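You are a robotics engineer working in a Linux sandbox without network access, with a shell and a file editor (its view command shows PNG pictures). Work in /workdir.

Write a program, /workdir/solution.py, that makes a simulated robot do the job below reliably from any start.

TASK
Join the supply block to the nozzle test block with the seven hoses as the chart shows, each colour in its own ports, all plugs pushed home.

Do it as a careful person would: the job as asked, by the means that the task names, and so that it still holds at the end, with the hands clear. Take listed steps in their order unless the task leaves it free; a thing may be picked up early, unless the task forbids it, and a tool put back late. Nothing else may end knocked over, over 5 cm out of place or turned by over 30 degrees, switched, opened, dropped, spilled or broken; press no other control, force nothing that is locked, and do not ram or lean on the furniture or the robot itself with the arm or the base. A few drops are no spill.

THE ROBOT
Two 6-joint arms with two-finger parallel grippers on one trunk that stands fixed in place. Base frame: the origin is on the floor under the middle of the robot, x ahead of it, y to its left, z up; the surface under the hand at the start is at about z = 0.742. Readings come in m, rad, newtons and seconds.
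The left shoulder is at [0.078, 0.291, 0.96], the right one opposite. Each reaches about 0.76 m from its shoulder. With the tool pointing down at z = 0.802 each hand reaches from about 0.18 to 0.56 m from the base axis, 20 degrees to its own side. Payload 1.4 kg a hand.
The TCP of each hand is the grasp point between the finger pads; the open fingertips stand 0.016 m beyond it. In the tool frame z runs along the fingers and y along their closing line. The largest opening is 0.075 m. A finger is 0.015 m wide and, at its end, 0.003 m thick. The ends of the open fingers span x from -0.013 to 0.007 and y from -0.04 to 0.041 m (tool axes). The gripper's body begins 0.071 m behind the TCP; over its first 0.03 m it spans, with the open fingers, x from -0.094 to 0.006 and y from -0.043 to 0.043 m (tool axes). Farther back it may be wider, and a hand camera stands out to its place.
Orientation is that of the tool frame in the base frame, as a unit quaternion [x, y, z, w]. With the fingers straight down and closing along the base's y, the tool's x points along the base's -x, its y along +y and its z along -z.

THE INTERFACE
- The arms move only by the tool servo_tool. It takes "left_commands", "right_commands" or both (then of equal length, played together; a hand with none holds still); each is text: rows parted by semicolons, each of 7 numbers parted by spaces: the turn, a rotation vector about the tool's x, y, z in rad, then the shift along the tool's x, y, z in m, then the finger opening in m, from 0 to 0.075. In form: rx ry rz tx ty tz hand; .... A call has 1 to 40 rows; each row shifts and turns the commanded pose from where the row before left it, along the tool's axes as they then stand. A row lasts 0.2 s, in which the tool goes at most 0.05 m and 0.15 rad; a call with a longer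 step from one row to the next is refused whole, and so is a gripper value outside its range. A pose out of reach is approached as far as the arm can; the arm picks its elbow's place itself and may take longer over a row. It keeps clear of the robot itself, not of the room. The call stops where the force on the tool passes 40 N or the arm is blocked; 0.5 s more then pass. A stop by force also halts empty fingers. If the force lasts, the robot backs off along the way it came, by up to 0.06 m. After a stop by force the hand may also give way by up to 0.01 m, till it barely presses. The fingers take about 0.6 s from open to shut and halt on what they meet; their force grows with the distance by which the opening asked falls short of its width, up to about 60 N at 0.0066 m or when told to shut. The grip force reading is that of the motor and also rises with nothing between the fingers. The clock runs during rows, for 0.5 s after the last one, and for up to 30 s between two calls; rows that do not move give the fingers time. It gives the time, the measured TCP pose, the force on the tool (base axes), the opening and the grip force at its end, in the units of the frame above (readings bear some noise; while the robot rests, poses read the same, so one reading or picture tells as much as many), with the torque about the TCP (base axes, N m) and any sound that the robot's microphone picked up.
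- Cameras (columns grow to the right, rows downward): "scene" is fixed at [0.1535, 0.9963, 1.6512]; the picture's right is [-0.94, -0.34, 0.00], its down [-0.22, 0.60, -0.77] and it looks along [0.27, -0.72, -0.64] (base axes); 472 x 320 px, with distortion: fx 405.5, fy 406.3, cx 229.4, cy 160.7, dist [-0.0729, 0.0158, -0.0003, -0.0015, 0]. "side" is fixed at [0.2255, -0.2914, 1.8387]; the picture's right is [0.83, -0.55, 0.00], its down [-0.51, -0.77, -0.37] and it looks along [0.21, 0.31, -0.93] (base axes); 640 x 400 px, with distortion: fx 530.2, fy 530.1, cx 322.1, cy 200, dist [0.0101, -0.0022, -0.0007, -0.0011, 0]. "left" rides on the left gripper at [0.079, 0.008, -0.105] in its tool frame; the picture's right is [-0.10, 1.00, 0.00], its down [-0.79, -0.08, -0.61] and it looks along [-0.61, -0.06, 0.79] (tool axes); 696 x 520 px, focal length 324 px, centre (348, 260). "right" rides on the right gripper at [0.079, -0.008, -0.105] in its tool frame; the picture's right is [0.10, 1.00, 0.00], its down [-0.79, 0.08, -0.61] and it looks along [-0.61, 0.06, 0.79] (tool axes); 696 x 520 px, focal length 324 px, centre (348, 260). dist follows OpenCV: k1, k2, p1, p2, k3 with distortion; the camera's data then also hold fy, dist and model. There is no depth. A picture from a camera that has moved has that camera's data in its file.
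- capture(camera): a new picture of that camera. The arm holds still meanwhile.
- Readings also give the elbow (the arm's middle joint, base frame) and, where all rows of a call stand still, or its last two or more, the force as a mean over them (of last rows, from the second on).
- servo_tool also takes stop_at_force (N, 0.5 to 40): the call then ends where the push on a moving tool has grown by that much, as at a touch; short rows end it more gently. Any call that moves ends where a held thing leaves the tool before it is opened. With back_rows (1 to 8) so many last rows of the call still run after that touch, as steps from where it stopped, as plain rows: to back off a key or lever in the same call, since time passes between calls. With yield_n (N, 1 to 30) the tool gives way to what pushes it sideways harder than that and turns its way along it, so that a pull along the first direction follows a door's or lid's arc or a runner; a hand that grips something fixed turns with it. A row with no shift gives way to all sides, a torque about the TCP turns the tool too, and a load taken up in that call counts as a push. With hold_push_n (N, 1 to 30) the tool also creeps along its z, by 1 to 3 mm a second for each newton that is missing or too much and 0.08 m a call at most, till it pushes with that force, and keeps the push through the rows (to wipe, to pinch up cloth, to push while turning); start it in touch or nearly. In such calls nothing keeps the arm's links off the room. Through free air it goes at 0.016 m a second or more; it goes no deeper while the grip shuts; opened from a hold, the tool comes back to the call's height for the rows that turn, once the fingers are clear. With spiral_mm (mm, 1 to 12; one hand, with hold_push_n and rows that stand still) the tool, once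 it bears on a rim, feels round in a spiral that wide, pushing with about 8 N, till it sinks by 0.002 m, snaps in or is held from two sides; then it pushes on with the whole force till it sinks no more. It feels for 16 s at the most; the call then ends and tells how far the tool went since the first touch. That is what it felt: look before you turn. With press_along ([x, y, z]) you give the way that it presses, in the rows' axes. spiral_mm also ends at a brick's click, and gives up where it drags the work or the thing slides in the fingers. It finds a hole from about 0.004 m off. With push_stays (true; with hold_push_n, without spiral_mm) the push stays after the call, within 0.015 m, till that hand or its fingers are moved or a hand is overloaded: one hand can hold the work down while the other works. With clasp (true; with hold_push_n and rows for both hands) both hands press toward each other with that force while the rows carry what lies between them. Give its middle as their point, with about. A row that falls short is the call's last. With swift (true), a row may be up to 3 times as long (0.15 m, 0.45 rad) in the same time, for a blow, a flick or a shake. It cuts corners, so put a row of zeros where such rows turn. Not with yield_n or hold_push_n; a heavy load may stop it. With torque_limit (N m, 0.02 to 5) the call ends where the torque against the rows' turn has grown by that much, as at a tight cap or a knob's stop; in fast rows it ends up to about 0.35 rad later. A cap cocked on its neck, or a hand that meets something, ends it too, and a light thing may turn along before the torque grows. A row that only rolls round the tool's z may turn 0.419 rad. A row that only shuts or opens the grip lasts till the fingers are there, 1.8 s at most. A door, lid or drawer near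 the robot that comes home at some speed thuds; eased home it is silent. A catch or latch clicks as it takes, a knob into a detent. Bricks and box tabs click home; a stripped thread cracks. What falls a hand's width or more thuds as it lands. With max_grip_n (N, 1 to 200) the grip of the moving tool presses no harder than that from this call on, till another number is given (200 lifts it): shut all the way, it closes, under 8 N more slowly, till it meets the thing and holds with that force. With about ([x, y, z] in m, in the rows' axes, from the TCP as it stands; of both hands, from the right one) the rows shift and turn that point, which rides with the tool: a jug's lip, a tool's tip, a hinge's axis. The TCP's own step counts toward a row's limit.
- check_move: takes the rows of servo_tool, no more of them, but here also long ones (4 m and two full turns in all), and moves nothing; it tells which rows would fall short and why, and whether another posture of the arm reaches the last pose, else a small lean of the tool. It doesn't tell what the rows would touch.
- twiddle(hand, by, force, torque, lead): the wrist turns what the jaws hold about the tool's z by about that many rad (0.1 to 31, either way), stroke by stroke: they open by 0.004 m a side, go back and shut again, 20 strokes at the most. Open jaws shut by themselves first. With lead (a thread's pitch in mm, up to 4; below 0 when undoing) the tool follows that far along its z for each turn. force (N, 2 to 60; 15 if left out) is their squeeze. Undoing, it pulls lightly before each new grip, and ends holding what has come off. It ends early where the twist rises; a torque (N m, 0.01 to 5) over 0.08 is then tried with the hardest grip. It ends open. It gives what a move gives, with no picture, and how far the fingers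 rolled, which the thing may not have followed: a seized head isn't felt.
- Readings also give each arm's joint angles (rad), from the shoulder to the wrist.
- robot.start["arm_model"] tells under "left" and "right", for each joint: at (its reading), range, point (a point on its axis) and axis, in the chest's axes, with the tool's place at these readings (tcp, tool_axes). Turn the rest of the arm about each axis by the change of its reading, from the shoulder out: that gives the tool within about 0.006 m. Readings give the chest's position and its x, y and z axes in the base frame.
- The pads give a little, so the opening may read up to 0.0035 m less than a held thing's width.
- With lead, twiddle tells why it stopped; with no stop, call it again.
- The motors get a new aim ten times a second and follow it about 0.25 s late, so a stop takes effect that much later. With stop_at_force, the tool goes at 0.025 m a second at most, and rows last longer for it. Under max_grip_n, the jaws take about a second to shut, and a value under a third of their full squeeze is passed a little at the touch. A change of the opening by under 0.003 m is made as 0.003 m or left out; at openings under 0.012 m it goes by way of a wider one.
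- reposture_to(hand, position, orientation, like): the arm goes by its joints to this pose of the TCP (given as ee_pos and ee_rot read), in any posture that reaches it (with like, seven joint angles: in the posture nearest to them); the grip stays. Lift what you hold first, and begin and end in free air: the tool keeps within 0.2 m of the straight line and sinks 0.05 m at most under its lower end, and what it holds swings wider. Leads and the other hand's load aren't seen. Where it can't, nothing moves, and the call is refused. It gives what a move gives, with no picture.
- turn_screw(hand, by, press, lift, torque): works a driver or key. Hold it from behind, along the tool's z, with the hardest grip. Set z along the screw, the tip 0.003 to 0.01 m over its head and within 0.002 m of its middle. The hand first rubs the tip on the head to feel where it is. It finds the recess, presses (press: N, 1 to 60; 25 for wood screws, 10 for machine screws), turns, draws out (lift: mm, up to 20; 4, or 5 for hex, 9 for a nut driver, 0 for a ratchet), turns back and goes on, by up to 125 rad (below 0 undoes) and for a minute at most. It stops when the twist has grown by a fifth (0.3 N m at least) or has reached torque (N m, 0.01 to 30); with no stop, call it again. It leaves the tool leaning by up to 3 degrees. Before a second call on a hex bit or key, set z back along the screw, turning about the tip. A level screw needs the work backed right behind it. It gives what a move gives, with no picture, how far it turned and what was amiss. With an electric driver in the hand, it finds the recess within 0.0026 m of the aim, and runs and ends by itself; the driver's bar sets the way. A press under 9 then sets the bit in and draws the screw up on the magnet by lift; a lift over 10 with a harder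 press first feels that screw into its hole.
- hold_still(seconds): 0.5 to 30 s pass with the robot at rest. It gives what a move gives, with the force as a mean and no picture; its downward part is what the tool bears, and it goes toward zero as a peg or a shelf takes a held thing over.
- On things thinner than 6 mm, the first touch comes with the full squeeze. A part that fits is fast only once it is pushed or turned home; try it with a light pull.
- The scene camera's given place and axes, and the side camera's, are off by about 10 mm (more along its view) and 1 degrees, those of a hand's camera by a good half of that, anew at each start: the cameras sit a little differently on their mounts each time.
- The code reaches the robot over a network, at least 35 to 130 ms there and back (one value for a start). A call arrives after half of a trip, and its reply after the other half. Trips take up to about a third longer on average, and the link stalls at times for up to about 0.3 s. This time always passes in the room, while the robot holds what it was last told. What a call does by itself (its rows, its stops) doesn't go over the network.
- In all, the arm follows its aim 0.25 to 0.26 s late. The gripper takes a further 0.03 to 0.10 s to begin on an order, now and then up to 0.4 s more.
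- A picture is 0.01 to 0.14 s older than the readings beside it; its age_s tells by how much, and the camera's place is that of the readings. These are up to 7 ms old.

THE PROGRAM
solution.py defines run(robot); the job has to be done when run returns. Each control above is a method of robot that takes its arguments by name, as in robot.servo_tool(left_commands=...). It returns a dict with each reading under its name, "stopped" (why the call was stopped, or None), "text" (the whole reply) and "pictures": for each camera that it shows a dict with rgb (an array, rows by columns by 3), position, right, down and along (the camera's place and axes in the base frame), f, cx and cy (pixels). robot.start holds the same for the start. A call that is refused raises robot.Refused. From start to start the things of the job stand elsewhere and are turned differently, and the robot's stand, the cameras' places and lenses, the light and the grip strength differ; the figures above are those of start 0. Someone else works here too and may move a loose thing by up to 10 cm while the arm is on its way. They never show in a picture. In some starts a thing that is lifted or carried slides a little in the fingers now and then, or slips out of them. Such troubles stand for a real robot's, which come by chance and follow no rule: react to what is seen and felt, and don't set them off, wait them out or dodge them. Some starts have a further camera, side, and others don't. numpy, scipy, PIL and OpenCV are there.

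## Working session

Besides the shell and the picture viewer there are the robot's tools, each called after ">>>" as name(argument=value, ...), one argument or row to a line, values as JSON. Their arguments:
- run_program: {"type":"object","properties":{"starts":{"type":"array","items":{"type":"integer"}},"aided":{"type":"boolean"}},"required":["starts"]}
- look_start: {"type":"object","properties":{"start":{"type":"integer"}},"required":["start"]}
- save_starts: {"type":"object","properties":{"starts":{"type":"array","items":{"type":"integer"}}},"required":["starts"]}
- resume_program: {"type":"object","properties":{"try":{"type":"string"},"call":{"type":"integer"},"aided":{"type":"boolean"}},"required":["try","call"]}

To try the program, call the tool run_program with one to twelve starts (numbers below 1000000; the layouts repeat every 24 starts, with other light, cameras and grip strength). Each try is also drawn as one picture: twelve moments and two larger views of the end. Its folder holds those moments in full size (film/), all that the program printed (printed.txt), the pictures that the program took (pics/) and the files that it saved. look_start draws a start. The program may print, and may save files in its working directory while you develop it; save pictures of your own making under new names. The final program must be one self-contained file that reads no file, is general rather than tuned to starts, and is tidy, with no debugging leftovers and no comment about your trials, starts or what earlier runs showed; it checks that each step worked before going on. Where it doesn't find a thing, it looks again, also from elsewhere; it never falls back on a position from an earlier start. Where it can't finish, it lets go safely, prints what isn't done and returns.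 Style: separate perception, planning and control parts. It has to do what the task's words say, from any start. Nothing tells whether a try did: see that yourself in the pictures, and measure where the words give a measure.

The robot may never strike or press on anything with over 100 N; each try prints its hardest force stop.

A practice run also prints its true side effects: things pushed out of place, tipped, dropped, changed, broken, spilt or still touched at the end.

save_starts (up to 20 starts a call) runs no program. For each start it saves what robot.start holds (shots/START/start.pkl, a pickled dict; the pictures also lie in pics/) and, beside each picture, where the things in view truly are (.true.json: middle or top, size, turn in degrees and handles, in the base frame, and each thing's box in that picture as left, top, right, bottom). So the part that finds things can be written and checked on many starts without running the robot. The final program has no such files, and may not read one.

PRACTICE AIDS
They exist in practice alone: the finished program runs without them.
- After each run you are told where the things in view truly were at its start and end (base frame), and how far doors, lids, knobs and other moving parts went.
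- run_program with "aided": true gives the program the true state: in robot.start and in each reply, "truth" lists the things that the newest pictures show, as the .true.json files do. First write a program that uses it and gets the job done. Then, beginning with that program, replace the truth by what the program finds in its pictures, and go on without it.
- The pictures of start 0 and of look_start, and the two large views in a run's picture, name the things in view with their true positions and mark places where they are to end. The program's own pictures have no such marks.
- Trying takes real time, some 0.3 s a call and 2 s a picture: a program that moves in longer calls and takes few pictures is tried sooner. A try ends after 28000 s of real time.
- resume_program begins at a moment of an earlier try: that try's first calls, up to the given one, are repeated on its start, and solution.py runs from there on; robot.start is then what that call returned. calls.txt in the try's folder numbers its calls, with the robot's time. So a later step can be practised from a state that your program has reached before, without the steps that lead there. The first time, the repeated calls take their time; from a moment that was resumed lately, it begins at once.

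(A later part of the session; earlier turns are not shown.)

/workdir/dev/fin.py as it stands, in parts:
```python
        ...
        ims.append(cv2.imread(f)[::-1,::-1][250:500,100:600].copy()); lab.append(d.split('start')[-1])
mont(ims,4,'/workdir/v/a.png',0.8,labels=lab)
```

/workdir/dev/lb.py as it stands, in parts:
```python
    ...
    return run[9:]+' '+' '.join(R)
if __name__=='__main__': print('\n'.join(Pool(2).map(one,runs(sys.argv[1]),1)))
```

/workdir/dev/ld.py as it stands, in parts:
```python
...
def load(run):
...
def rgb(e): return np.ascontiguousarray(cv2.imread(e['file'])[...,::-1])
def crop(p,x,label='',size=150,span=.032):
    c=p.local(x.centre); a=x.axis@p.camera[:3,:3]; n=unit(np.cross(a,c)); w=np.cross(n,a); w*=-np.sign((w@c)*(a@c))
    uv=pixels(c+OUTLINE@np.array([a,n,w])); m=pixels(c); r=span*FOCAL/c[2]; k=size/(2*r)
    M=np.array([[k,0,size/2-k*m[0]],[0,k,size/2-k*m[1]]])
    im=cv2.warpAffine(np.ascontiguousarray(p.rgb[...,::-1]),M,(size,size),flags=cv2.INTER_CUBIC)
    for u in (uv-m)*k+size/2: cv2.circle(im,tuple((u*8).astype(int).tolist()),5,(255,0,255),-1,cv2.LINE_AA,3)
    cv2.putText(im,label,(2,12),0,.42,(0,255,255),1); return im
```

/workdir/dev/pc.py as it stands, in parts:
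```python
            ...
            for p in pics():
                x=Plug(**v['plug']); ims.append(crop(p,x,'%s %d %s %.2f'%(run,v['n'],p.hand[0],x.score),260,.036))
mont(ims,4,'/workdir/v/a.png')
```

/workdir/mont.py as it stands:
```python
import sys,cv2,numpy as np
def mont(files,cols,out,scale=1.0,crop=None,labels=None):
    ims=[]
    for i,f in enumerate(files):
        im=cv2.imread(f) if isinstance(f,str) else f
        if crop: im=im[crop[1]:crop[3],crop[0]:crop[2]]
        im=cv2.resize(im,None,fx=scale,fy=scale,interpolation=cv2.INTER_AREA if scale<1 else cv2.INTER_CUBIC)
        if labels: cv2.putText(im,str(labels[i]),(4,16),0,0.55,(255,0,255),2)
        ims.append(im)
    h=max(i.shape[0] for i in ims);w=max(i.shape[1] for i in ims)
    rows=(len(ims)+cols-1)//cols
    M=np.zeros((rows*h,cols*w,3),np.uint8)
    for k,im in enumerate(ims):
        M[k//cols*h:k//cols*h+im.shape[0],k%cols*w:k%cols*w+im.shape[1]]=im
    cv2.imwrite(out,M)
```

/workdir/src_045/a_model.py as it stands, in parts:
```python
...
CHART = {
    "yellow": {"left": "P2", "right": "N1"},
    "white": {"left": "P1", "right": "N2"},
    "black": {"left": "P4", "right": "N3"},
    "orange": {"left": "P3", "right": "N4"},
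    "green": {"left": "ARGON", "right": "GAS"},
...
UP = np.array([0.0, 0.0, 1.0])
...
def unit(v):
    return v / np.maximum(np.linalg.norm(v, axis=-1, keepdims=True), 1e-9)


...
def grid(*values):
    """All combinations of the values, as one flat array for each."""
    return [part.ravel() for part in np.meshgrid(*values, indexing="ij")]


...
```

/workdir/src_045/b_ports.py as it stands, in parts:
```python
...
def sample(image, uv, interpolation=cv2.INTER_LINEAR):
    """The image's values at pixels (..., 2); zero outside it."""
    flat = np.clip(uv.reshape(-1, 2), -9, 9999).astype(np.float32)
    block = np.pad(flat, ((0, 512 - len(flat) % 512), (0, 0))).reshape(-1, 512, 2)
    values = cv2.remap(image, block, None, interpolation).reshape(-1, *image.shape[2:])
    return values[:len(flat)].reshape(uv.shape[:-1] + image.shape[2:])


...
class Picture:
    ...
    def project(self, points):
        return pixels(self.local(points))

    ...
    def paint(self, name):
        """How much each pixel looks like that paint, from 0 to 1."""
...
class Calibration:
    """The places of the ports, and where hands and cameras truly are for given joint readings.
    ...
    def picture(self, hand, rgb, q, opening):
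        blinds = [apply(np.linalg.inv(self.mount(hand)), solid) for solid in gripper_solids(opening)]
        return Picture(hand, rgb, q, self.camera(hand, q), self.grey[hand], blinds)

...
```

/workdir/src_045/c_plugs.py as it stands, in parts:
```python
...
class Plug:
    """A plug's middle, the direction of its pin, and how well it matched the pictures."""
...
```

```bash
cd /workdir; sed -n 1,110p src/b_ports.py; cat build.py; cat dev/cv.py; ls dev | tr '\n' ' '
```

```text
# ======================================================================================
# Perception: pictures, ports and calibration
# ======================================================================================

def pixels(local):
    """Where points given in a camera's frame appear in its picture."""
    return local[..., :2] / np.maximum(local[..., 2:], 1e-3) * FOCAL + CENTRE


def sample(image, uv, interpolation=cv2.INTER_LINEAR):
    """The image's values at pixels (..., 2); zero outside it."""
    flat = np.clip(uv.reshape(-1, 2), -9, 9999).astype(np.float32)
    block = np.pad(flat, ((0, 512 - len(flat) % 512), (0, 0))).reshape(-1, 512, 2)
    values = cv2.remap(image, block, None, interpolation).reshape(-1, *image.shape[2:])
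    return values[:len(flat)].reshape(uv.shape[:-1] + image.shape[2:])


# Shares of red, green and blue, and how far they may be off, apart from paling in a highlight.
PAINTS = {
    "white": ([0.350, 0.338, 0.312], 0.06),
    "black": ([0.338, 0.333, 0.329], 0.07),
    "yellow": ([0.510, 0.410, 0.080], 0.075),
    "orange": ([0.615, 0.290, 0.095], 0.07),
    "red": ([0.670, 0.172, 0.158], 0.085),
    "green": ([0.235, 0.520, 0.245], 0.11),
    "blue": ([0.160, 0.285, 0.555], 0.12),
    "brass": ([0.520, 0.377, 0.103], 0.085),
}


@dataclass
class Picture:
    """A hand camera's picture, with the joint readings and the camera's pose."""

    hand: str
    rgb: np.ndarray
    joints: np.ndarray
    camera: np.ndarray
    grey: np.ndarray  # how the supply block's top looks to this camera
    blinds: list  # convex things that block the view, as corners in the camera's frame
    paints: dict = field(default_factory=dict)

    def local(self, points):
        return (np.asarray(points) - self.camera[:3, 3]) @ self.camera[:3, :3]

    def project(self, points):
        return pixels(self.local(points))

    def rays(self, uv):
        flat = (uv - CENTRE) / FOCAL
        return unit(np.concatenate([flat, np.ones_like(flat[..., :1])], -1) @ self.camera[:3, :3].T)

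    def on_level(self, uv, z):
        """Where the rays through these pixels meet the level z."""
        rays = self.rays(uv)
        reach = (z - self.camera[2, 3]) / np.minimum(rays[..., 2:], -1e-3)
        return self.camera[:3, 3] + rays * reach

    def hide(self, corners):
        """Adds a blind, and drops what was worked out without it."""
        self.blinds, self.paints = self.blinds + [corners], {}
        for name in ("free", "edges", "soft_edges"):
            vars(self).pop(name, None)

    def shows(self, points):
        return sample(self.free, self.project(points)) > 0.5

    @cached_property
    def free(self):
        """1 where no gripper blocks the view."""
        mask = np.ones(self.rgb.shape[:2], np.float32)
        for corners in self.blinds:
            if corners[:, 2].min() > 0.01:
                cv2.fillConvexPoly(mask, cv2.convexHull((8 * pixels(corners)).astype(np.int32)), 0, shift=3)
        return cv2.erode(mask, np.ones((3, 3)))

    @cached_property
    def yellowness(self):
        rgb = self.rgb.astype(np.float32) + 60
        return (rgb[..., 0] + rgb[..., 1] - 2 * rgb[..., 2]) / rgb.sum(axis=2)

    def paint(self, name):
        """How much each pixel looks like that paint, from 0 to 1."""
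        if name not in self.paints:
            shade = (cv2.GaussianBlur(self.rgb.astype(np.float32), (0, 0), 0.8) + 1) / np.float32(self.grey)
            total = shade @ np.ones(3, np.float32)
            shares, slack = PAINTS[name]
            tint, hue = shade / total[..., None] - 1 / 3, np.float32(shares) - 1 / 3
            strength = np.clip(tint @ hue / (hue @ hue), 0.8, 1.0)
            off = (tint - strength[..., None] * hue)**2 @ np.ones(3, np.float32) / slack**2
            brightness = {"white": np.maximum((total - 0.9) / 1.8, 0.2), "black": (2.1 - total) / 0.9}.get(name, 1.0)
            self.paints[name] = (np.exp(-off**2) * np.clip(brightness, 0, 1) * self.free).astype(np.float32)
        return self.paints[name]

    @cached_property
    def edges(self):
        """Edges as the cosine and sine of twice their direction, faint ones almost like strong ones."""
        smooth = cv2.GaussianBlur(np.sqrt(self.rgb / np.float32(self.grey) + 0.03), (0, 0), 0.6)
        dx, dy = (cv2.Scharr(smooth, cv2.CV_32F, *order, scale=1 / 32) for order in ((1, 0), (0, 1)))
        xx, yy, xy = (part @ np.ones(3, np.float32) for part in (dx * dx, dy * dy, dx * dy))
        strongest = cv2.GaussianBlur(cv2.dilate(xx + yy, np.ones((5, 5))), (0, 0), 0.8)
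        return np.dstack([yy - xx, -2 * xy]) * (self.free / (strongest + 0.022**2))[..., None]

    @cached_property
    def soft_edges(self):
        return 2 * cv2.GaussianBlur(self.edges, (0, 0), 1.5)


def ring_shape(x, y):
    """1 on a port's brass hexagon, else 0."""
"""build.py 'extra code' [run label]  -> development solution.py"""
import sys,glob,pickle,base64
s=''.join(open(f).read() for f in sorted(glob.glob('/workdir/src/*.py')))+open('/workdir/dev/wrap.py').read()
s+='\nORDER=lambda j:j.order\n'+(sys.argv[1] if len(sys.argv)>1 else '')+'\n'
if len(sys.argv)>2:
    e=[e for e in pickle.load(open('/workdir/runs/%s/log.pkl'%sys.argv[2],'rb')) if e['kind']=='snap' and (e['label']==sys.argv[3] or str(e['n'])==sys.argv[3])][0]
    s+='CALL0=%d\nSNAP=%r\n'%(e['n'],base64.b64encode(pickle.dumps(e['state']))); print('resume at',e['n'])
open('/workdir/solution.py','w').write(s); compile(s,'solution.py','exec')
"""cv.py run cols scale call... : the pictures of these capture calls (or of the next capture)"""
from ld import *
d='/workdir/runs/'+sys.argv[1]; ims=[];lab=[]
C=[l.split() for l in open(d+'/calls.txt') if l[0].isdigit()]; s=''.join(c[3][0] for c in C)
fs=sorted(glob.glob(d+'/pics/*.png'),key=lambda f:int(os.path.basename(f).split('_')[0]))[-s.count('c'):]
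for n in sys.argv[4:]:
    k=s.index('c',int(n)-1); f=fs[s[:k].count('c')]; ims.append(cv2.imread(f)[::-1,::-1].copy()); lab.append(C[k][0]+' '+f.split('_')[-1][0])
mont(ims,int(sys.argv[2]),'/workdir/v/c.png',float(sys.argv[3]),labels=lab)
004_start10.npy 004_start10.pkl 004_start15.npy 004_start15.pkl base0.py bd.py cal025.pkl cm.py cm2.py cm3.py cmd.py cmdat.py cov.py cv.py d1.py d10.py d11.py d2.py d3.py d4.py d5.py d6.py d7.py d8.py d9.py drops.txt e1.py e10.py e11.py e12.py e2.py e3.py e4.py e5.py e6.py e7.py e8.py e9.py ev.py f1.py f2.py f3.py f4.py fa.py fin.py fv.py g2.py g3.py g4.py g5.py g5b.py g6.py g6_a.pkl g6_b.pkl g6_c.pkl g6in.pkl gs.py h1.py hg.py k1.py k2.py last.py lb.py ld.py lg.sh mock.py nc.py o1.py o2.py o3.py oor.py outl.py p1.py p2.py pb.py pc.py pickonly.txt pm.py poses.pkl pq.py pr.py pt.py pv.py r1.py r2.py r3.py r4.py r5.py rd.py s1.py sm.py st.py t.py t0.py t1.py tt.py tz.py vw.py w1.py w2.py wrap.py x.py 
```

```bash
cd /workdir; cat dev/wrap.py | head -90; cat dev/lg.sh; python3 build.py 'TMAX=330
ORDER=lambda j:["yellow","orange"]'
```

```text
# ---------------- development wrapper
import pickle as _pickle, contextlib as _ctx, time as _time, traceback as _tb, base64 as _b64, copy as _copy
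np.set_printoptions(precision=4, suppress=True, linewidth=170)
LOG=[]; EV=[]
def note(*a): print('[%d t%.0f]'%(PROXY.n,PROXY.t),*a,flush=True)
def keep(p,job):
    p.n=sum(e['kind']=='capture' for e in LOG)-1
    LOG[-1].update(q=p.joints,hand=p.hand,opening=job.arms.width(p.hand),camera=p.camera,qo=job.arms.joints(OTHER[p.hand]),oo=job.arms.width(OTHER[p.hand]),seated=dict(job.seated))
def truth(colour,plug):
    tr=[t for t in (PROXY.truth or []) if t['name']==colour+' hose plug']
    if not tr: return ''
    t=min(tr,key=lambda t:np.linalg.norm(t['centre']-plug.centre))
    return 'T%s tilt %s d%s'%((np.array(t['centre'])*1000).round().astype(int),t.get('tilt',0),((plug.centre-t['centre'])*1000).round(1))
def _plain(x):
    if isinstance(x,(Plug,Belief)): return {k:_plain(v) for k,v in x.__dict__.items()}
    return x
def seen(kind,colour,plug,pictures,*a,**kw):
    note(kind,colour,'%.2f'%plug.score,*a,truth(colour,plug))
    EV.append(dict(kind=kind,colour=colour,plug=_plain(plug),pics=[p.n for p in pictures],cams=[p.camera for p in pictures],n=PROXY.n,truth=PROXY.truth,**{k:_plain(v) for k,v in kw.items()}))
def snapshot(job,label):
    note('=====',label)
    st=dict(label=label,cal=dict(job.calibration.__dict__),aim=job.arms.aim,opening=job.arms.opening,grips={h:_plain(g) for h,g in job.grips.items()},rest={k:v for k,v in job.__dict__.items() if k not in('arms','calibration','planner','grips','tried')},tried={c:[(g.hand,_plain(g.plug),g.pose) for g in v] for c,v in job.tried.items()})
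    LOG.append(dict(kind='snap',n=PROXY.n,label=label,state=_copy.deepcopy(st)))
def restore(job):
    if not globals().get('SNAP'): return False
    st=_pickle.loads(_b64.b64decode(SNAP))
    job.calibration=Calibration.__new__(Calibration); job.calibration.__dict__.update(st['cal'])
    job.arms.aim=st['aim']; job.arms.opening=st['opening']; job.grips={h:Plug(**g) for h,g in st['grips'].items()}; job.__dict__.update(st['rest'])
    job.planner=Planner(job.calibration,job.seated); job.tried={c:[Grasp(h,Plug(**p),(r or [np.eye(4)])[0],None,0,0) for h,p,*r in v] for c,v in st['tried'].items()}
    if st.get('label')=='setback': job.recover()
    return True
class _Proxy:
    def __init__(s,robot): s.Refused=robot.Refused; s._r=robot; s.start=robot.start; s.n=globals().get('CALL0',0); s.t=robot.start['t']; s.t0=s.t; s.truth=robot.start.get('truth')
    def __getattr__(s,name):
        def call(**kw):
            if s.t-s.t0>globals().get('TMAX',1e9): raise SystemError('time limit')
            r=getattr(s._r,name)(**kw); s.n+=1; s.t=r.get('t',s.t); s.truth=r.get('truth',s.truth)
            e={k:v for k,v in r.items() if k not in('pictures','text')}
            LOG.append(dict(kind=name,n=s.n,kw=kw,r=e))
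            x={k:v for k,v in e.items() if not k.startswith(('left','right','chest','stop')) and k not in('t','truth')}
            if name!='capture' and (x or r['stopped']): note('   !!',r['stopped'] or '',x)
            return r
        return call
_run=run
_survey,_choose=Job.survey,Job.choose_order
Job.survey=lambda j: restore(j) or _survey(j)
def _ch(j):
    if not globals().get('SNAP'): _choose(j)
    j.order=ORDER(j)
Job.choose_order=_ch
def run(robot):
    global PROXY
    PROXY=_Proxy(robot); LOG.append(dict(kind='start',n=0,r={k:v for k,v in robot.start.items() if k not in('pictures','text')}))
    t0=_time.time()
    with open('out.txt','w') as f, _ctx.redirect_stdout(f):
        try: _run(PROXY)
        except Exception: _tb.print_exc(file=f,limit=-3)
        finally:
            print('END t%.0f real %.0f cpu %.0f calls %d'%(PROXY.t,_time.time()-t0,_time.process_time(),PROXY.n)); _pickle.dump(LOG,open('log.pkl','wb')); _pickle.dump(EV,open('ev.pkl','wb'))
#!/bin/bash
# lg.sh run from to [pattern]
awk -v a=$2 -v b=$3 '{n=substr($1,2)+0; if(n>=a&&n<=b)print}' /workdir/runs/${1/_/_start}/out.txt | grep -E "${4:-.}" | sed -E 's/ +/ /g; s/\[ /[/g; s/ t[0-9]+\]/]/' | cut -c1-${5:-140}
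```

>>> run_program(
  starts=[2407],
  aided=true,
)

```text
start 2407: the program ran to its end; ended at 333 s after 193 calls; force stops 0; side effects: none; picture: runs/046_start2407/film.png
truly, at the start (base frame, m): white hose middle [0.483, 0.147, 0.744]; white hose plug middle [0.335, 0.157, 0.747], turned 86.0 degrees; white hose plug middle [0.631, 0.136, 0.747], turned 86.0 degrees; yellow hose middle [0.483, 0.074, 0.744]; yellow hose plug middle [0.34, 0.116, 0.747], turned 74.0 degrees; yellow hose plug middle [0.625, 0.032, 0.747], turned 73.0 degrees; orange hose middle [0.398, 0.122, 0.744]; orange hose plug middle [0.254, 0.157, 0.747], turned 77.0 degrees; orange hose plug middle [0.542, 0.088, 0.747], turned 77.0 degrees; black hose middle [0.386, 0.043, 0.744]; black hose plug middle [0.239, 0.057, 0.747], turned 85.0 degrees; black hose plug middle [0.534, 0.03, 0.747], turned 85.0 degrees; blue hose middle [0.478, -0.264, 0.744]; blue hose plug middle [0.33, -0.251, 0.747], turned 85.0 degrees; blue hose plug middle [0.625, -0.278, 0.747], turned 85.0 degrees; red hose middle [0.413, -0.308, 0.744]
truly, at the end (base frame, m): white hose middle [0.482, 0.141, 0.744]; white hose plug middle [0.334, 0.145, 0.747], turned 89.0 degrees; white hose plug middle [0.63, 0.136, 0.747], turned 87.0 degrees; yellow hose middle [0.511, -0.112, 0.86]; yellow hose plug middle [0.482, -0.043, 0.787], turned 66.0 degrees; yellow hose plug middle [0.518, -0.167, 0.787], turned -32.0 degrees; orange hose middle [0.433, -0.117, 0.861]; orange hose plug middle [0.446, -0.044, 0.788], turned 9.0 degrees; orange hose plug middle [0.411, -0.167, 0.787], turned -24.0 degrees; black hose middle [0.386, 0.043, 0.744]; black hose plug middle [0.239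, 0.057, 0.747], turned 85.0 degrees; black hose plug middle [0.534, 0.03, 0.747], turned 85.0 degrees; blue hose middle [0.478, -0.264, 0.744]; blue hose plug middle [0.33, -0.251, 0.747], turned 85.0 degrees; blue hose plug middle [0.625, -0.278, 0.747], turned 85.0 degrees; red hose middle [0.413, -0.308, 0.744]
```

```bash
cd /workdir; dev/lg.sh 046_2407 50 200 | head -70; cat runs/045_start2407/printed.txt | uniq -c | head -30
```

```text
[52] right [(7, -0.4, -0.4), (14, 0.3, 0.2), (14, -1.0, 0.2), (10, -0.2, -0.3), (8, 1.1, 0.6), (10, -1.1, 0.0), (9, 1.5, -0.7), (13, -0.7, 0
[54] bench [0.4115 -0.0988]
[57] ===== hose yellow
[60] lying yellow 0.63 [0.341 0.125 0.748] T[340 116 747] tilt 90 d[0.5 8.6 0.7]
[60] lying yellow 0.58 [0.631 0.042 0.747] T[625 32 747] tilt 90 d[5.5 9.6 -0.4]
[60] best cost 0.50 left
[62] close yellow 0.71 T[340 116 747] tilt 90 d[-0.1 5.9 0.7]
[64] pick left angle 59 open 0.028 cost 0.47 [0.1 0.9 14.4] roll -0.10
[66] held yellow 0.62 w 0.0125 angle 59 [1.1 -0.7 15.5] T[339 117 756] tilt 105 d[-0.5 2.8 -9.2]
[72] hanging yellow 0.69 off [1.4 0.1 -9.2] [0.08 -0.13 -0.99] [1, 1] T[352 -49 952] tilt 8 d[-0.6 4.1 -1.2]
[74] near yellow 0.83 angle 54 short -0.1 [-0.5 -1.4 -0.5] [0.07 -0.14 -0.99] T[352 -49 952] tilt 8 d[-0.1 5.5 -1.5]
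[77] held yellow 0.64 w 0.0125 angle 55 [3.3 0.3 12. ] T[352 -49 951] tilt 9 d[-0.5 6. -2.4]
[77] ===== held yellow
[77] watch cost 1.03 0.02 -0.11 0.04 10.0 38
[77] plug in left heading -87.5
[81] port yellow 0.51 marks [12, 5] tip [1.8 16.7 17.5] lean [-0.8 14.4] grip 73.1 [6.6 -0.5 7.7] T[484 -31 813] tilt 15 d[0.7 6.6 -1.2]
[81] SETBACK the plug did not snap in
[81] ===== setback
[90] hanging yellow 0.73 off [-58.9 -22.9 33.7] [-0.03 -0.2 -0.98] [1, 1] T[291 16 995] tilt 12 d[0.1 6.1 -1.3]
[92] near yellow 0.83 angle 54 short 0.1 [-3.7 -0.7 -2.5] [-0.03 -0.18 -0.98] T[291 16 995] tilt 12 d[-0.7 6.2 0. ]
[95] held yellow 0.74 w 0.0125 angle 55 [1.5 -0.2 11.4] T[290 17 996] tilt 12 d[-0.2 5.2 0.5]
[95] ===== held yellow
[95] watch cost 1.03 0.02 -0.11 0.04 10.0 38
[95] plug in left heading -87.5
[99] port yellow 0.63 marks [11, 5] tip [1.7 2.8 14.5] lean [0. -1.4] grip 53.0 [1.7 -0.3 11. ] T[484 -39 811] tilt 1 d[0.3 6.5 -1.5]
[99] nudge [0. 0. 0.] aim 53.1 0 0
[103] port yellow 0.60 marks [11, 4] tip [-0.3 -0.4 -1.7] lean [0.4 0.8] grip 53.6 [1.8 -0.3 11. ] T[482 -43 795] tilt 1 d[0.2 6.4 -1.7]
[104] !! {'heard': 'snap'}
[104] stroke [-4.1, -0.1, -0.3] T[482 -43 787] tilt 2 d[0.2 6.4 6.3]
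[107] watch cost 1.16 -0.08 0.09 0.1 -60.0 45
[107] plug in right heading 82.5
[111] port yellow 0.61 marks [10, 6] tip [8.2 -6.6 21.8] lean [1.6 -1.1] grip 55.9 [3.3 0.2 12.1] T[525 -173 819] tilt 2 d[2.9 7.5 -2.2]
[111] nudge [0. 0. 0.] aim 55.8 0 0
[115] port yellow 0.58 marks [6, 5] tip [-0.4 0. -2.6] lean [-0.5 -1.2] grip 56.9 [3.2 0.3 12.2] T[518 -167 794] tilt 1 d[2.1 8.1 -1.6]
[116] !! {'heard': 'snap'}
[116] stroke [0.6, -0.6, 1.4] T[518 -167 787] tilt 0 d[2.1 8.1 5.4]
[119] ===== hose orange
[122] lying orange 0.67 [0.25 0.147 0.746] T[251 141 747] tilt 90 d[-0.6 6. -0.7]
[122] lying orange 0.64 [0.544 0.099 0.747] T[542 88 747] tilt 90 d[2.1 11. 0.1]
[122] best cost 0.07 left
[124] close orange 0.73 T[251 141 747] tilt 90 d[-1.5 5.4 -0.9]
[126] pick left angle 57 open 0.028 cost 0.07 [0.2 0.1 13.7] roll 0.00
[128] held orange 0.53 w 0.0129 angle 57 [0.9 -0.1 12.1] T[251 142 748] tilt 91 d[-1.1 4.7 -0.2]
[134] hanging orange 0.68 off [-1.9 -5.9 0.1] [0.06 -0.13 -0.99] [1, 1] T[349 -54 963] tilt 8 d[-0.9 3.1 -2.9]
[136] near orange 0.83 angle 54 short 1.3 [-2.6 -1.7 -0.2] [0.06 -0.14 -0.99] T[349 -54 963] tilt 8 d[0.2 4.9 -1.9]
[139] held orange 0.67 w 0.0125 angle 54 [2.9 0.3 11. ] T[349 -54 961] tilt 11 d[-0.3 5.8 -1.4]
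[139] ===== held orange
[139] watch cost 1.05 0.02 -0.11 0.06 10.0 45
[139] plug in left heading -87.5
[143] port orange 0.63 marks [11, 6] tip [1.7 -1.3 18.5] lean [0.2 1. ] grip 58.1 [0.5 -0.1 12.3] T[447 -45 815] tilt 1 d[1.2 7.1 -1.5]
[143] nudge [0. 0. 0.] aim 58.0 0 0
[147] port orange 0.62 marks [5, 7] tip [0.9 -3.7 -0.4] lean [1.1 -0.6] grip 57.4 [0.4 -0.2 12.7] T[446 -46 796] tilt 2 d[1.1 6.2 -1.4]
[148] nudge [-0.7 3. 0. ] aim 57.6 0 0
[152] port orange 0.63 marks [4, 7] tip [0.3 0.5 -0.7] lean [0.2 1.1] grip 58.7 [0.6 -0.3 12.8] T[446 -43 796] tilt 1 d[0.9 6.8 -1.7]
[153] !! {'heard': 'snap'}
[153] stroke [1.9, -3.1, -1.5] T[445 -44 787] tilt 3 d[1.9 7.8 7.3]
[156] watch cost 1.02 -0.02 0.09 0.08 -30.0 52
[156] plug in right heading 85.0
[160] port orange 0.58 marks [10, 6] tip [-0.1 -1.8 16. ] lean [-0.6 -2.3] grip 56.6 [2.6 0.2 11.6] T[410 -169 813] tilt 3 d[2.5 7.2 -2. ]
[160] nudge [0. 0. 0.] aim 56.7 0 0
[164] port orange 0.57 marks [5, 5] tip [0. 0.5 -2.6] lean [0.1 -1. ] grip 57.3 [2.6 0.3 11.4] T[410 -167 794] tilt 0 d[2.3 7. -1.6]
[165] !! {'heard': 'snap'}
[165] stroke [1.3, 1.0, -0.9] T[410 -167 787] tilt 1 d[2.3 7. 5.4]
[168] ===== inspect
[176] seated [-0.8 0.8] [0.59 0.59] [0 0]
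[176] seated [-0.7 0.7] [0.62 0.61] [0 0]
[176] ===== inspect
[184] seated [-0.7 0.7] [0.6 0.58] [0 0]
[184] seated [-1. 1.] [0.62 0.61] [0 0]
[184] ===== inspect
      1 Setback: the plug did not snap in.
      1 Setback: the hanging plug kept moving away.
      4 Setback: the hanging plug was lost from sight.
      1 Setback: the hanging plug kept moving away.
      6 Setback: the hanging plug was lost from sight.
      1 Setback: the hanging plug kept moving away.
      3 Setback: the hanging plug was lost from sight.
      8 Setback: the arm fell short of its way.
      1 Not done: the orange hose is not known to be home in port P3.
      1 Not done: the orange hose is not known to be home in port N4.
```

```bash
cd /workdir/dev; export OMP_NUM_THREADS=1; python3 cv.py 046_start2407 3 0.75 60 62 66 71 74 81; cat ld.py | head -60
```

```text
import pickle,glob,cv2,numpy as np,json,os,sys
sys.path.insert(0,'/workdir')
np.set_printoptions(precision=4,suppress=True,linewidth=170)
from mont import mont
for _f in sorted(glob.glob('/workdir/src/*.py')): exec(compile(open(_f).read(),_f,'exec'),globals())
def load(run):
    d='/workdir/runs/'+run
    L=pickle.load(open(d+'/log.pkl','rb'))
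    caps=[e for e in L if e['kind']=='capture']
    fs=[f for f in sorted(glob.glob(d+'/pics/*.png'),key=lambda f:int(os.path.basename(f).split('_')[0])) if not os.path.basename(f).startswith('000')]
    fs=fs[len(fs)-len(caps):]
    for e,f in zip(caps,fs): e['file']=f
    cal=None
    for e in L:
        if e['kind']=='cal':
            cal=Calibration.__new__(Calibration); cal.__dict__.update(e['state'])
    return L,caps,cal
def rgb(e): return np.ascontiguousarray(cv2.imread(e['file'])[...,::-1])
def crop(p,x,label='',size=150,span=.032):
    c=p.local(x.centre); a=x.axis@p.camera[:3,:3]; n=unit(np.cross(a,c)); w=np.cross(n,a); w*=-np.sign((w@c)*(a@c))
    uv=pixels(c+OUTLINE@np.array([a,n,w])); m=pixels(c); r=span*FOCAL/c[2]; k=size/(2*r)
    M=np.array([[k,0,size/2-k*m[0]],[0,k,size/2-k*m[1]]])
    im=cv2.warpAffine(np.ascontiguousarray(p.rgb[...,::-1]),M,(size,size),flags=cv2.INTER_CUBIC)
    for u in (uv-m)*k+size/2: cv2.circle(im,tuple((u*8).astype(int).tolist()),5,(255,0,255),-1,cv2.LINE_AA,3)
    cv2.putText(im,label,(2,12),0,.42,(0,255,255),1); return im
```

View /workdir/v/c.png

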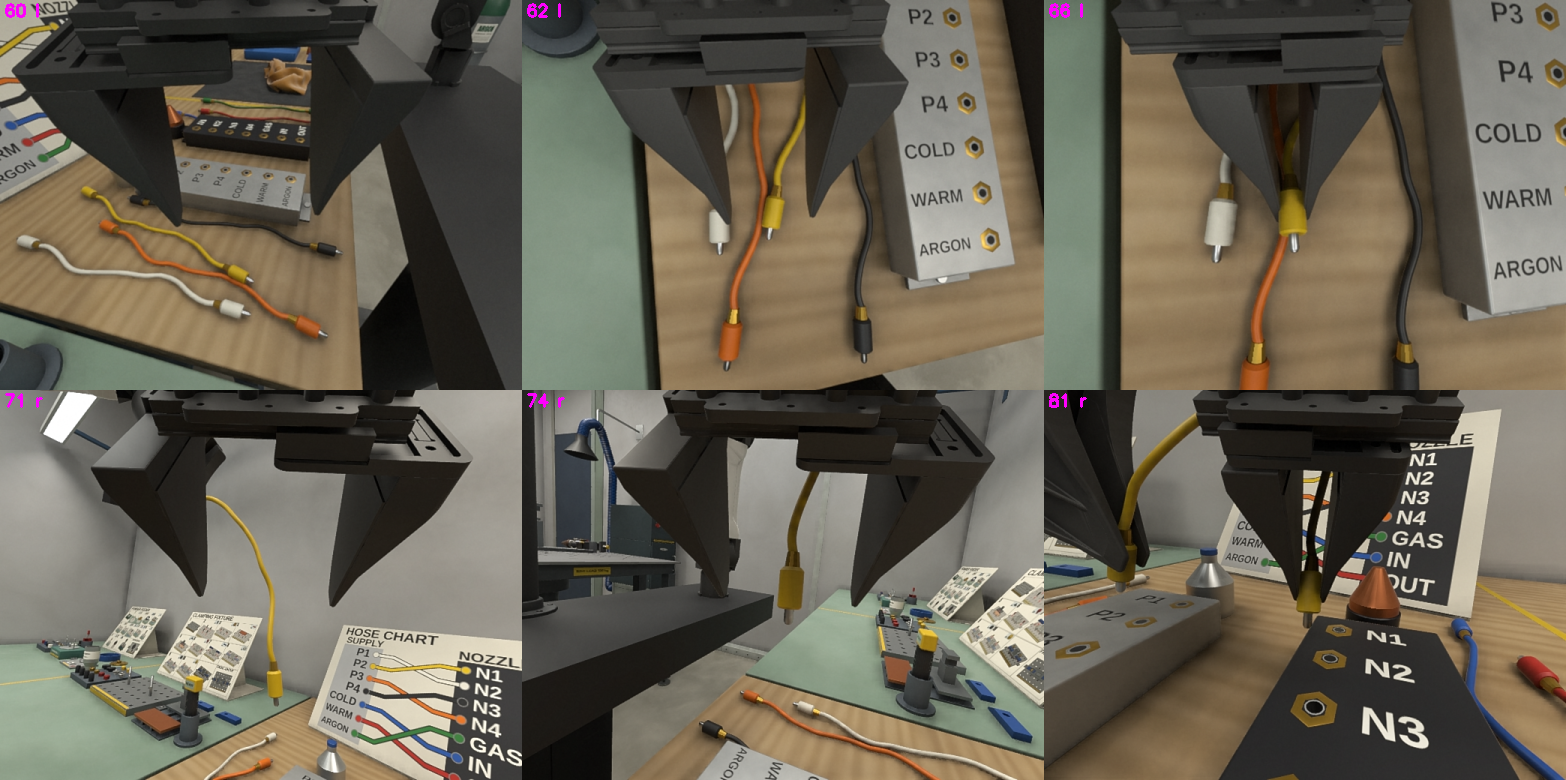

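```bash
cd /workdir/dev; export OMP_NUM_THREADS=1; ls ../runs/*/ev.pkl | wc -l; ls ../runs/*/ev.pkl | sed 's/.*runs.//; s/.ev.pkl//' | tr '\n' ' '; echo; cat gs.py | head -50; sed -n 215,305p ../src/b_ports.py
```

```text
114
026_start36 026_start37 026_start38 026_start39 027_start36 027_start37 027_start38 027_start39 027_start40 027_start41 027_start42 027_start43 027_start44 027_start45 027_start46 027_start47 028_start40 028_start41 028_start42 028_start43 029_start40 029_start41 029_start42 029_start43 029_start44 029_start45 030_start40 030_start41 030_start42 030_start45 031_start48 031_start49 031_start50 031_start51 031_start52 031_start53 031_start54 031_start55 031_start56 031_start57 031_start58 031_start59 033_start111 033_start60 033_start61 033_start62 033_start64 033_start65 033_start66 033_start67 033_start68 033_start69 033_start70 033_start71 034_start72 034_start74 034_start75 034_start76 034_start77 034_start78 034_start79 034_start80 034_start81 034_start82 034_start83 034_start91 035_start107 035_start115 035_start73 035_start84 035_start85 035_start86 035_start88 035_start89 035_start90 035_start92 035_start98 035_start99 036_start100 036_start101 036_start102 036_start103 036_start104 036_start122 036_start131 036_start93 036_start94 036_start95 036_start96 036_start97 041_start146 041_start147 041_start148 041_start152 041_start161 041_start163 041_start170 041_start171 041_start172 041_start176 041_start185 041_start187 042_start146 042_start147 042_start148 042_start152 042_start161 042_start163 042_start170 042_start171 042_start172 042_start176 044_start2416 046_start2407 
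import glob,re,sys,collections
R=[]
for f in sorted(sum([glob.glob('/workdir/runs/%s/out.txt'%p) for p in sys.argv[1:]],[])):
    L=open(f).read().splitlines()
    for i,l in enumerate(L):
        m=re.search(r'\[(\d+) t.*pick (\w+) angle (\S+) open (\S+) cost (\S+) \[(.*)\] roll (\S+)',l)
        if not m: continue
        h=[x for x in L[i+1:i+4] if ' held ' in x]
        if not h: continue
        w=float(re.search(r' w (\S+)',h[0])[1]); c=list(map(float,m[6].split()))
        T=re.search(r'T\[(.*?)\]',h[0]); z=int(T[1].split()[2]) if T else 747
        if z>760: continue
        R.append((f.split('/')[-2],int(m[1]),m[2],float(m[3]),float(m[4]),float(m[5]),c,abs(float(m[7])),0.0116<w<0.0148))
S=collections.defaultdict(lambda:[0,0,0])
for r in R:
    a=r[3]; k=('neg' if a<0 else '57' if a<62 else '68-92' if a<98 else '105',round(r[7],1),r[4])
    S[k][0]+=1; S[k][1]+=not r[8]; S[k][2]+=(not r[8]) and r[6][2]>19
for k in sorted(S): print(k,'n %d missed %d (held up %d)'%tuple(S[k]))
    Each arm's unknowns: joint offsets (6), joint sag under its own weight (6), the shift and tilt
    of its shoulder (6), and the turn and shift of its camera on the mount (6).
    """

    USUAL = np.array([0.0, -0.012, 0.005, 0.0, 0.0, 0.0, 0.0, -0.038, -0.01, -0.04, 0.0, 0.0,
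                      0.0, -0.012, 0.0, 0.0, 0.0, -0.002, 0.0, 0.0, 0.0, 0.0, 0.0, 0.0])
    SPREAD = np.array([0.01, 0.01, 0.012, 0.05, 0.04, 0.04, 1e-3, 0.015, 0.015, 0.02, 0.02, 1e-3,
                       0.005, 0.007, 1e-3, 0.012, 0.005, 0.004, 0.008, 0.008, 0.008, 0.004, 0.004, 0.007])
    WEIGHT_AT = np.array([-0.04, 0.0, -0.11])

    def __init__(self, row, side):
        """Starts from the row of ports on one side."""
        yaw = np.arctan2(*(row[-1] - row[0])[1::-1])
        across = turn(2, yaw)[:2, 1] * ROW_GAP / 2
        self.rows = np.array([[*(row[3, :2] + (SIDE[hand] - SIDE[side]) * across), yaw] for hand in HANDS])
        self.arms = {hand: self.USUAL.copy() for hand in HANDS}
        self.sightings = {hand: [] for hand in HANDS}
        self.fingertips = {}
        self.grey = {hand: np.full(3, 150.0) for hand in HANDS}

    @property
    def ports(self):
        """The supply block's seven ports, then the nozzle block's."""
        steps = np.arange(-3, 4)[:, None] * PORT_PITCH
        return np.vstack([[x, y, BLOCK_TOP] + steps * [np.cos(yaw), np.sin(yaw), 0.0]
                          for x, y, yaw in self.rows])

    def port(self, hand, colour):
        return self.ports[port_index(hand, colour)]

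    def mount(self, hand):
        return CAMERA_MOUNT[hand] @ frame(rotation(self.arms[hand][18:21]), self.arms[hand][21:])

    def _stand(self, hand):
        tilt = rotation(self.arms[hand][12:15])
        return frame(tilt, shoulder(hand) - tilt @ shoulder(hand) + self.arms[hand][15:18])

    def _error(self, hand, q):
        return self.arms[hand][:6] + self.arms[hand][6:12] * levers(hand, q, self.WEIGHT_AT)

    def tool(self, hand, q):
        return self._stand(hand) @ forward(hand, q + self._error(hand, q))

    def camera(self, hand, q):
        return self.tool(hand, q) @ self.mount(hand)

    def joints(self, hand, pose):
        """The joint readings at which the tool truly has this pose."""
        true = inverse(hand, np.linalg.inv(self._stand(hand)) @ pose)
        return true - self._error(hand, true - self.arms[hand][:6])

    def picture(self, hand, rgb, q, opening):
        blinds = [apply(np.linalg.inv(self.mount(hand)), solid) for solid in gripper_solids(opening)]
        return Picture(hand, rgb, q, self.camera(hand, q), self.grey[hand], blinds)

    def add(self, picture, index, uv):
        self.sightings[picture.hand].append((picture.joints, index, uv))

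    def misfits(self, hand):
        """For each of the hand's pictures, how far off the ports are foreseen (pixels)."""
        if not self.sightings[hand]:
            return []
        ports = self.ports
        views = np.linalg.inv(self.camera(hand, np.array([q for q, _, _ in self.sightings[hand]])))
        return [pixels(apply(view, ports[index])) - uv
                for view, (_, index, uv) in zip(views, self.sightings[hand])]

    def _residuals(self, unknowns):
        self.rows = unknowns[:6].reshape(2, 3)
        self.arms = dict(zip(HANDS, unknowns[6:].reshape(2, 24)))
        apart = (self.rows[0] - self.rows[1]) @ turn(2, self.rows[0, 2])
        parts = [(apart - [0.0, ROW_GAP, 0.0]) / [0.003, 0.003, 0.02]]
        for hand in HANDS:
            parts.append((self.arms[hand] - self.USUAL) / self.SPREAD)
            # Noise in the joint readings shifts a picture as a whole.
            for misfit in self.misfits(hand):
                common = misfit.mean(axis=0)
                parts += [common / 0.9, (misfit - common).ravel() / 0.35]
            if hand in self.fingertips:
                foreseen = pixels(apply(np.linalg.inv(self.mount(hand)), FINGERTIPS))
                parts.append((foreseen - self.fingertips[hand]).ravel() / 0.6)
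        return np.concatenate(parts)

    def solve(self):
        start = np.concatenate([self.rows.ravel(), *self.arms.values()])
        scale = np.concatenate([np.full(6, 0.02), self.SPREAD, self.SPREAD])
        rough = least_squares(self._residuals, start, x_scale=scale, max_nfev=3).x
        self._residuals(least_squares(self._residuals, rough, x_scale=scale, loss="soft_l1",
                                      f_scale=2.0, max_nfev=4).x)
```

```bash
cd /workdir/dev; export OMP_NUM_THREADS=1; cat > cr.py <<'E'
"""cr.py pats : crowding of the plugs in 'close' and 'lying' events"""
from ld import *
import re
def note(*a): pass
def crowd(picture, colour, plug):
    across = unit(np.cross(UP, plug.axis))
    along, out = grid(np.arange(-0.03, 0.011, 0.004), np.arange(0.009, 0.0151, 0.002))
    res=[]
    for side in (-1,1):
        uv = picture.project(plug.centre - 0.003*UP + np.outer(along, plug.axis) + side*np.outer(out, across))
        v={c:sample(picture.paint(c), uv).reshape(-1,4).max(axis=1).mean() for c in CHART if c!=colour}
        c=max(v,key=v.get); res.append((v[c],c))
    return res
def events(pats,kinds):
  for d in sorted(sum([glob.glob('/workdir/runs/'+p) for p in pats],[])):
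    run=d.split('/')[-1]
    if not os.path.exists(d+'/ev.pkl'): continue
    L,caps,_=load(run); sn=[e for e in L if e['kind']=='snap']
    if not sn: continue
    cal=Calibration.__new__(Calibration); cal.__dict__.update(sn[0]['state']['cal'])
    EV=pickle.load(open(d+'/ev.pkl','rb'))
    for i,e in enumerate(EV):
        if e['kind'] in kinds:
            ps=[]
            for k,cam in zip(e['pics'],e['cams']):
                c=caps[k]
                if 'file' not in c: break
                p=cal.picture(c['hand'],rgb(c),c['q'],c['opening']); p.camera=cam; ps.append(p)
            if ps: yield run,e,ps,Plug(**e['plug']),cal,EV[i+1:]
if __name__=='__main__':
  R=[]
  for run,e,ps,plug,cal,rest in events(sys.argv[1:],('close',)):
    if plug.score<0.42 or plug.centre[2]>0.755: continue
    r=crowd(ps[0],e['colour'],plug); m=max(r)
    R.append((m[0],run,e['n'],e['colour'],m[1],crop(ps[0],plug,'%s %d %s %.2f'%(run[1:].replace('start',''),e['n'],m[1][:3],m[0]),190,.05)))
  R.sort(key=lambda r:-r[0]); v=np.array([r[0] for r in R]); print(len(R),np.histogram(v,[0,.05,.1,.2,.3,.4,.6,1.01])[0])
  mont([r[-1] for r in R[:48]],8,'/workdir/v/a.png',1.0)
E
time python3 cr.py '031*' '033*' '034*' '035*' '036*' '046*'
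```

```text
496 [ 62  43 194  95  23  33  46]
real	1m29.783s
user	1m13.911s
sys	0m15.002s
```

View /workdir/v/a.png

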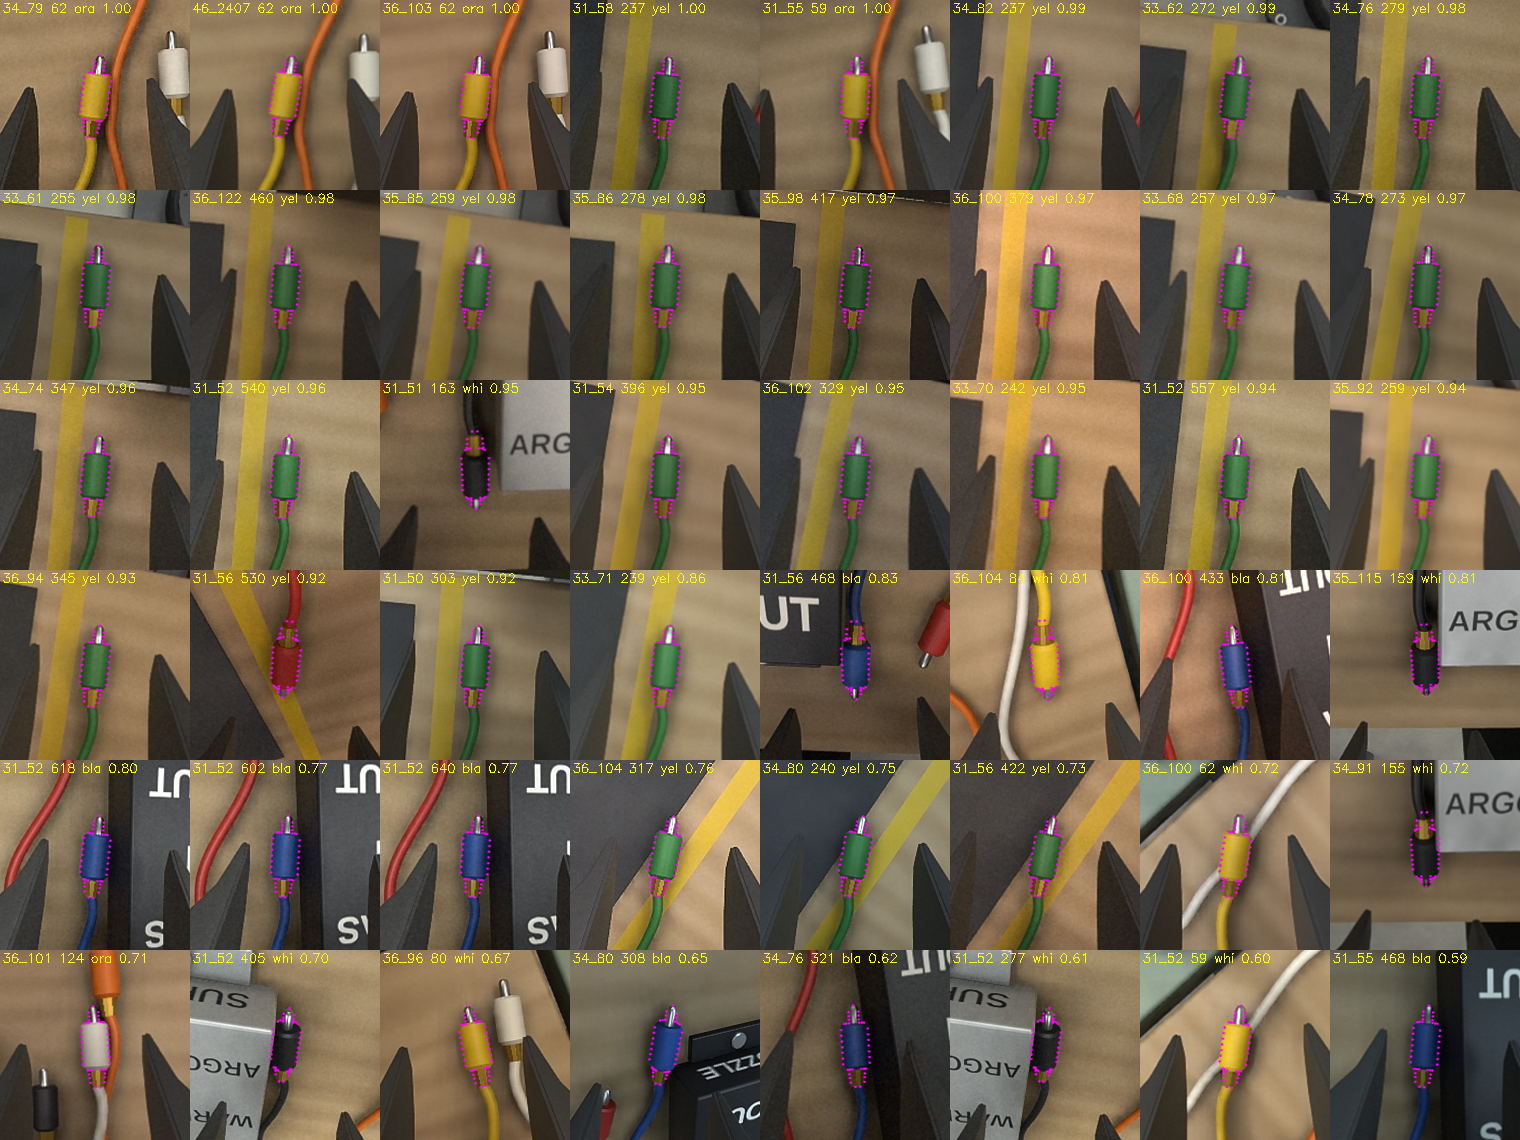

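```bash
cd /workdir/dev; export OMP_NUM_THREADS=1; sed -n '296,345p' ../runs/045_start2407/calls.txt | cut -c1-60 | awk '{printf "%s:%s ", $1, substr($4,1,3)}'; echo; sed -n '755,815p' ../runs/045_start2407/calls.txt | awk '{printf "%s:%s(%s) ", $1, substr($4,1,3), $2}'; echo; head -5 ../runs/045_start2407/calls.txt | cut -c1-200
```

```text
296:ser 297:ser 298:ser 299:ser 300:hol 301:cap 302:ser 303:cap 304:ser 305:ser 306:ser 307:cap 308:ser 309:ser 310:ser 311:hol 312:cap 313:cap 314:ser 315:cap 316:ser 317:ser 318:ser 319:hol 320:cap 321:cap 322:ser 323:cap 324:ser 325:cap 326:ser 327:cap 328:ser 329:cap 330:ser 331:cap 332:ser 333:cap 334:ser 335:ser 336:ser 337:hol 338:cap 339:cap 340:ser 341:cap 342:ser 343:cap 344:ser 345:cap 
755:ser(1452.9) 756:hol(1453.9) 757:cap(1454.0) 758:cap(1454.1) 759:ser(1459.2) 760:hol(1460.3) 761:cap(1460.4) 762:ser(1466.9) 763:cap(1467.0) 764:ser(1471.2) 765:ser(1473.2) 766:ser(1474.2) 767:cap(1474.2) 768:ser(1475.8) 769:ser(1479.5) 770:ser(1483.7) 771:hol(1486.3) 772:cap(1486.3) 773:cap(1486.4) 774:ser(1492.6) 775:cap(1492.7) 776:ser(1495.8) 777:ser(1496.8) 778:ser(1498.0) 779:ser(1499.0) 780:ser(1500.0) 781:ser(1501.1) 782:ser(1502.2) 783:ser(1503.2) 784:ser(1504.4) 785:ser(1505.5) 786:ser(1506.4) 787:ser(1507.6) 788:ser(1513.3) 789:ser(1516.6) 790:ser(1520.6) 791:ser(1521.6) 792:ser(1524.4) 793:ser(1526.8) 794:ser(1528.8) 795:ser(1532.5) 796:hol(1533.6) 797:cap(1533.7) 798:ser(1540.0) 799:hol(1541.0) 800:cap(1541.1) 801:cap(1541.2) 802:ser(1546.4) 803:hol(1547.5) 804:cap(1547.5) 805:ser(1554.6) 806:hol(1555.7) 807:cap(1555.8) 808:ser(1560.0) 809:cap(1560.1) 810:ser(1563.7) 811:ser(1565.7) 812:ser(1566.7) 813:cap(1566.8) 814:ser(1568.4) 815:ser(1571.6) 
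1 2.6 s servo_tool
2 3.7 s hold_still
3 7.4 s servo_tool
4 8.5 s hold_still
5 8.6 s capture
```

```bash
cd /workdir/dev; export OMP_NUM_THREADS=1; python3 cv.py 045_start2407 4 0.56 301 303 312 313 315 320 323 325 327 333 763 772 773 775 807 809; sed -n '815,850p' ../runs/045_start2407/calls.txt | awk '{printf "%s:%s(%s) ", $1, substr($4,1,3), $2}'
```

```text
815:ser(1571.6) 816:ser(1575.7) 817:hol(1578.3) 818:cap(1578.4) 819:cap(1578.4) 820:ser(1583.0) 821:hol(1585.5) 822:cap(1585.6) 823:ser(1590.7) 824:cap(1590.8) 825:ser(1593.5) 826:ser(1594.5) 827:ser(1595.5) 828:ser(1599.2) 829:hol(1601.7) 830:cap(1601.8) 831:cap(1601.9) 832:ser(1606.3) 833:hol(1608.9) 834:cap(1608.9) 835:ser(1613.9) 836:cap(1614.0) 837:ser(1616.5) 838:ser(1617.5) 839:ser(1618.5) 840:ser(1622.0) 841:hol(1624.6) 842:cap(1624.7) 843:cap(1624.8) 844:ser(1629.0) 845:hol(1631.6) 846:cap(1631.6) 847:ser(1636.6) 848:cap(1636.6) 849:ser(1639.2) 850:ser(1640.2) 
```

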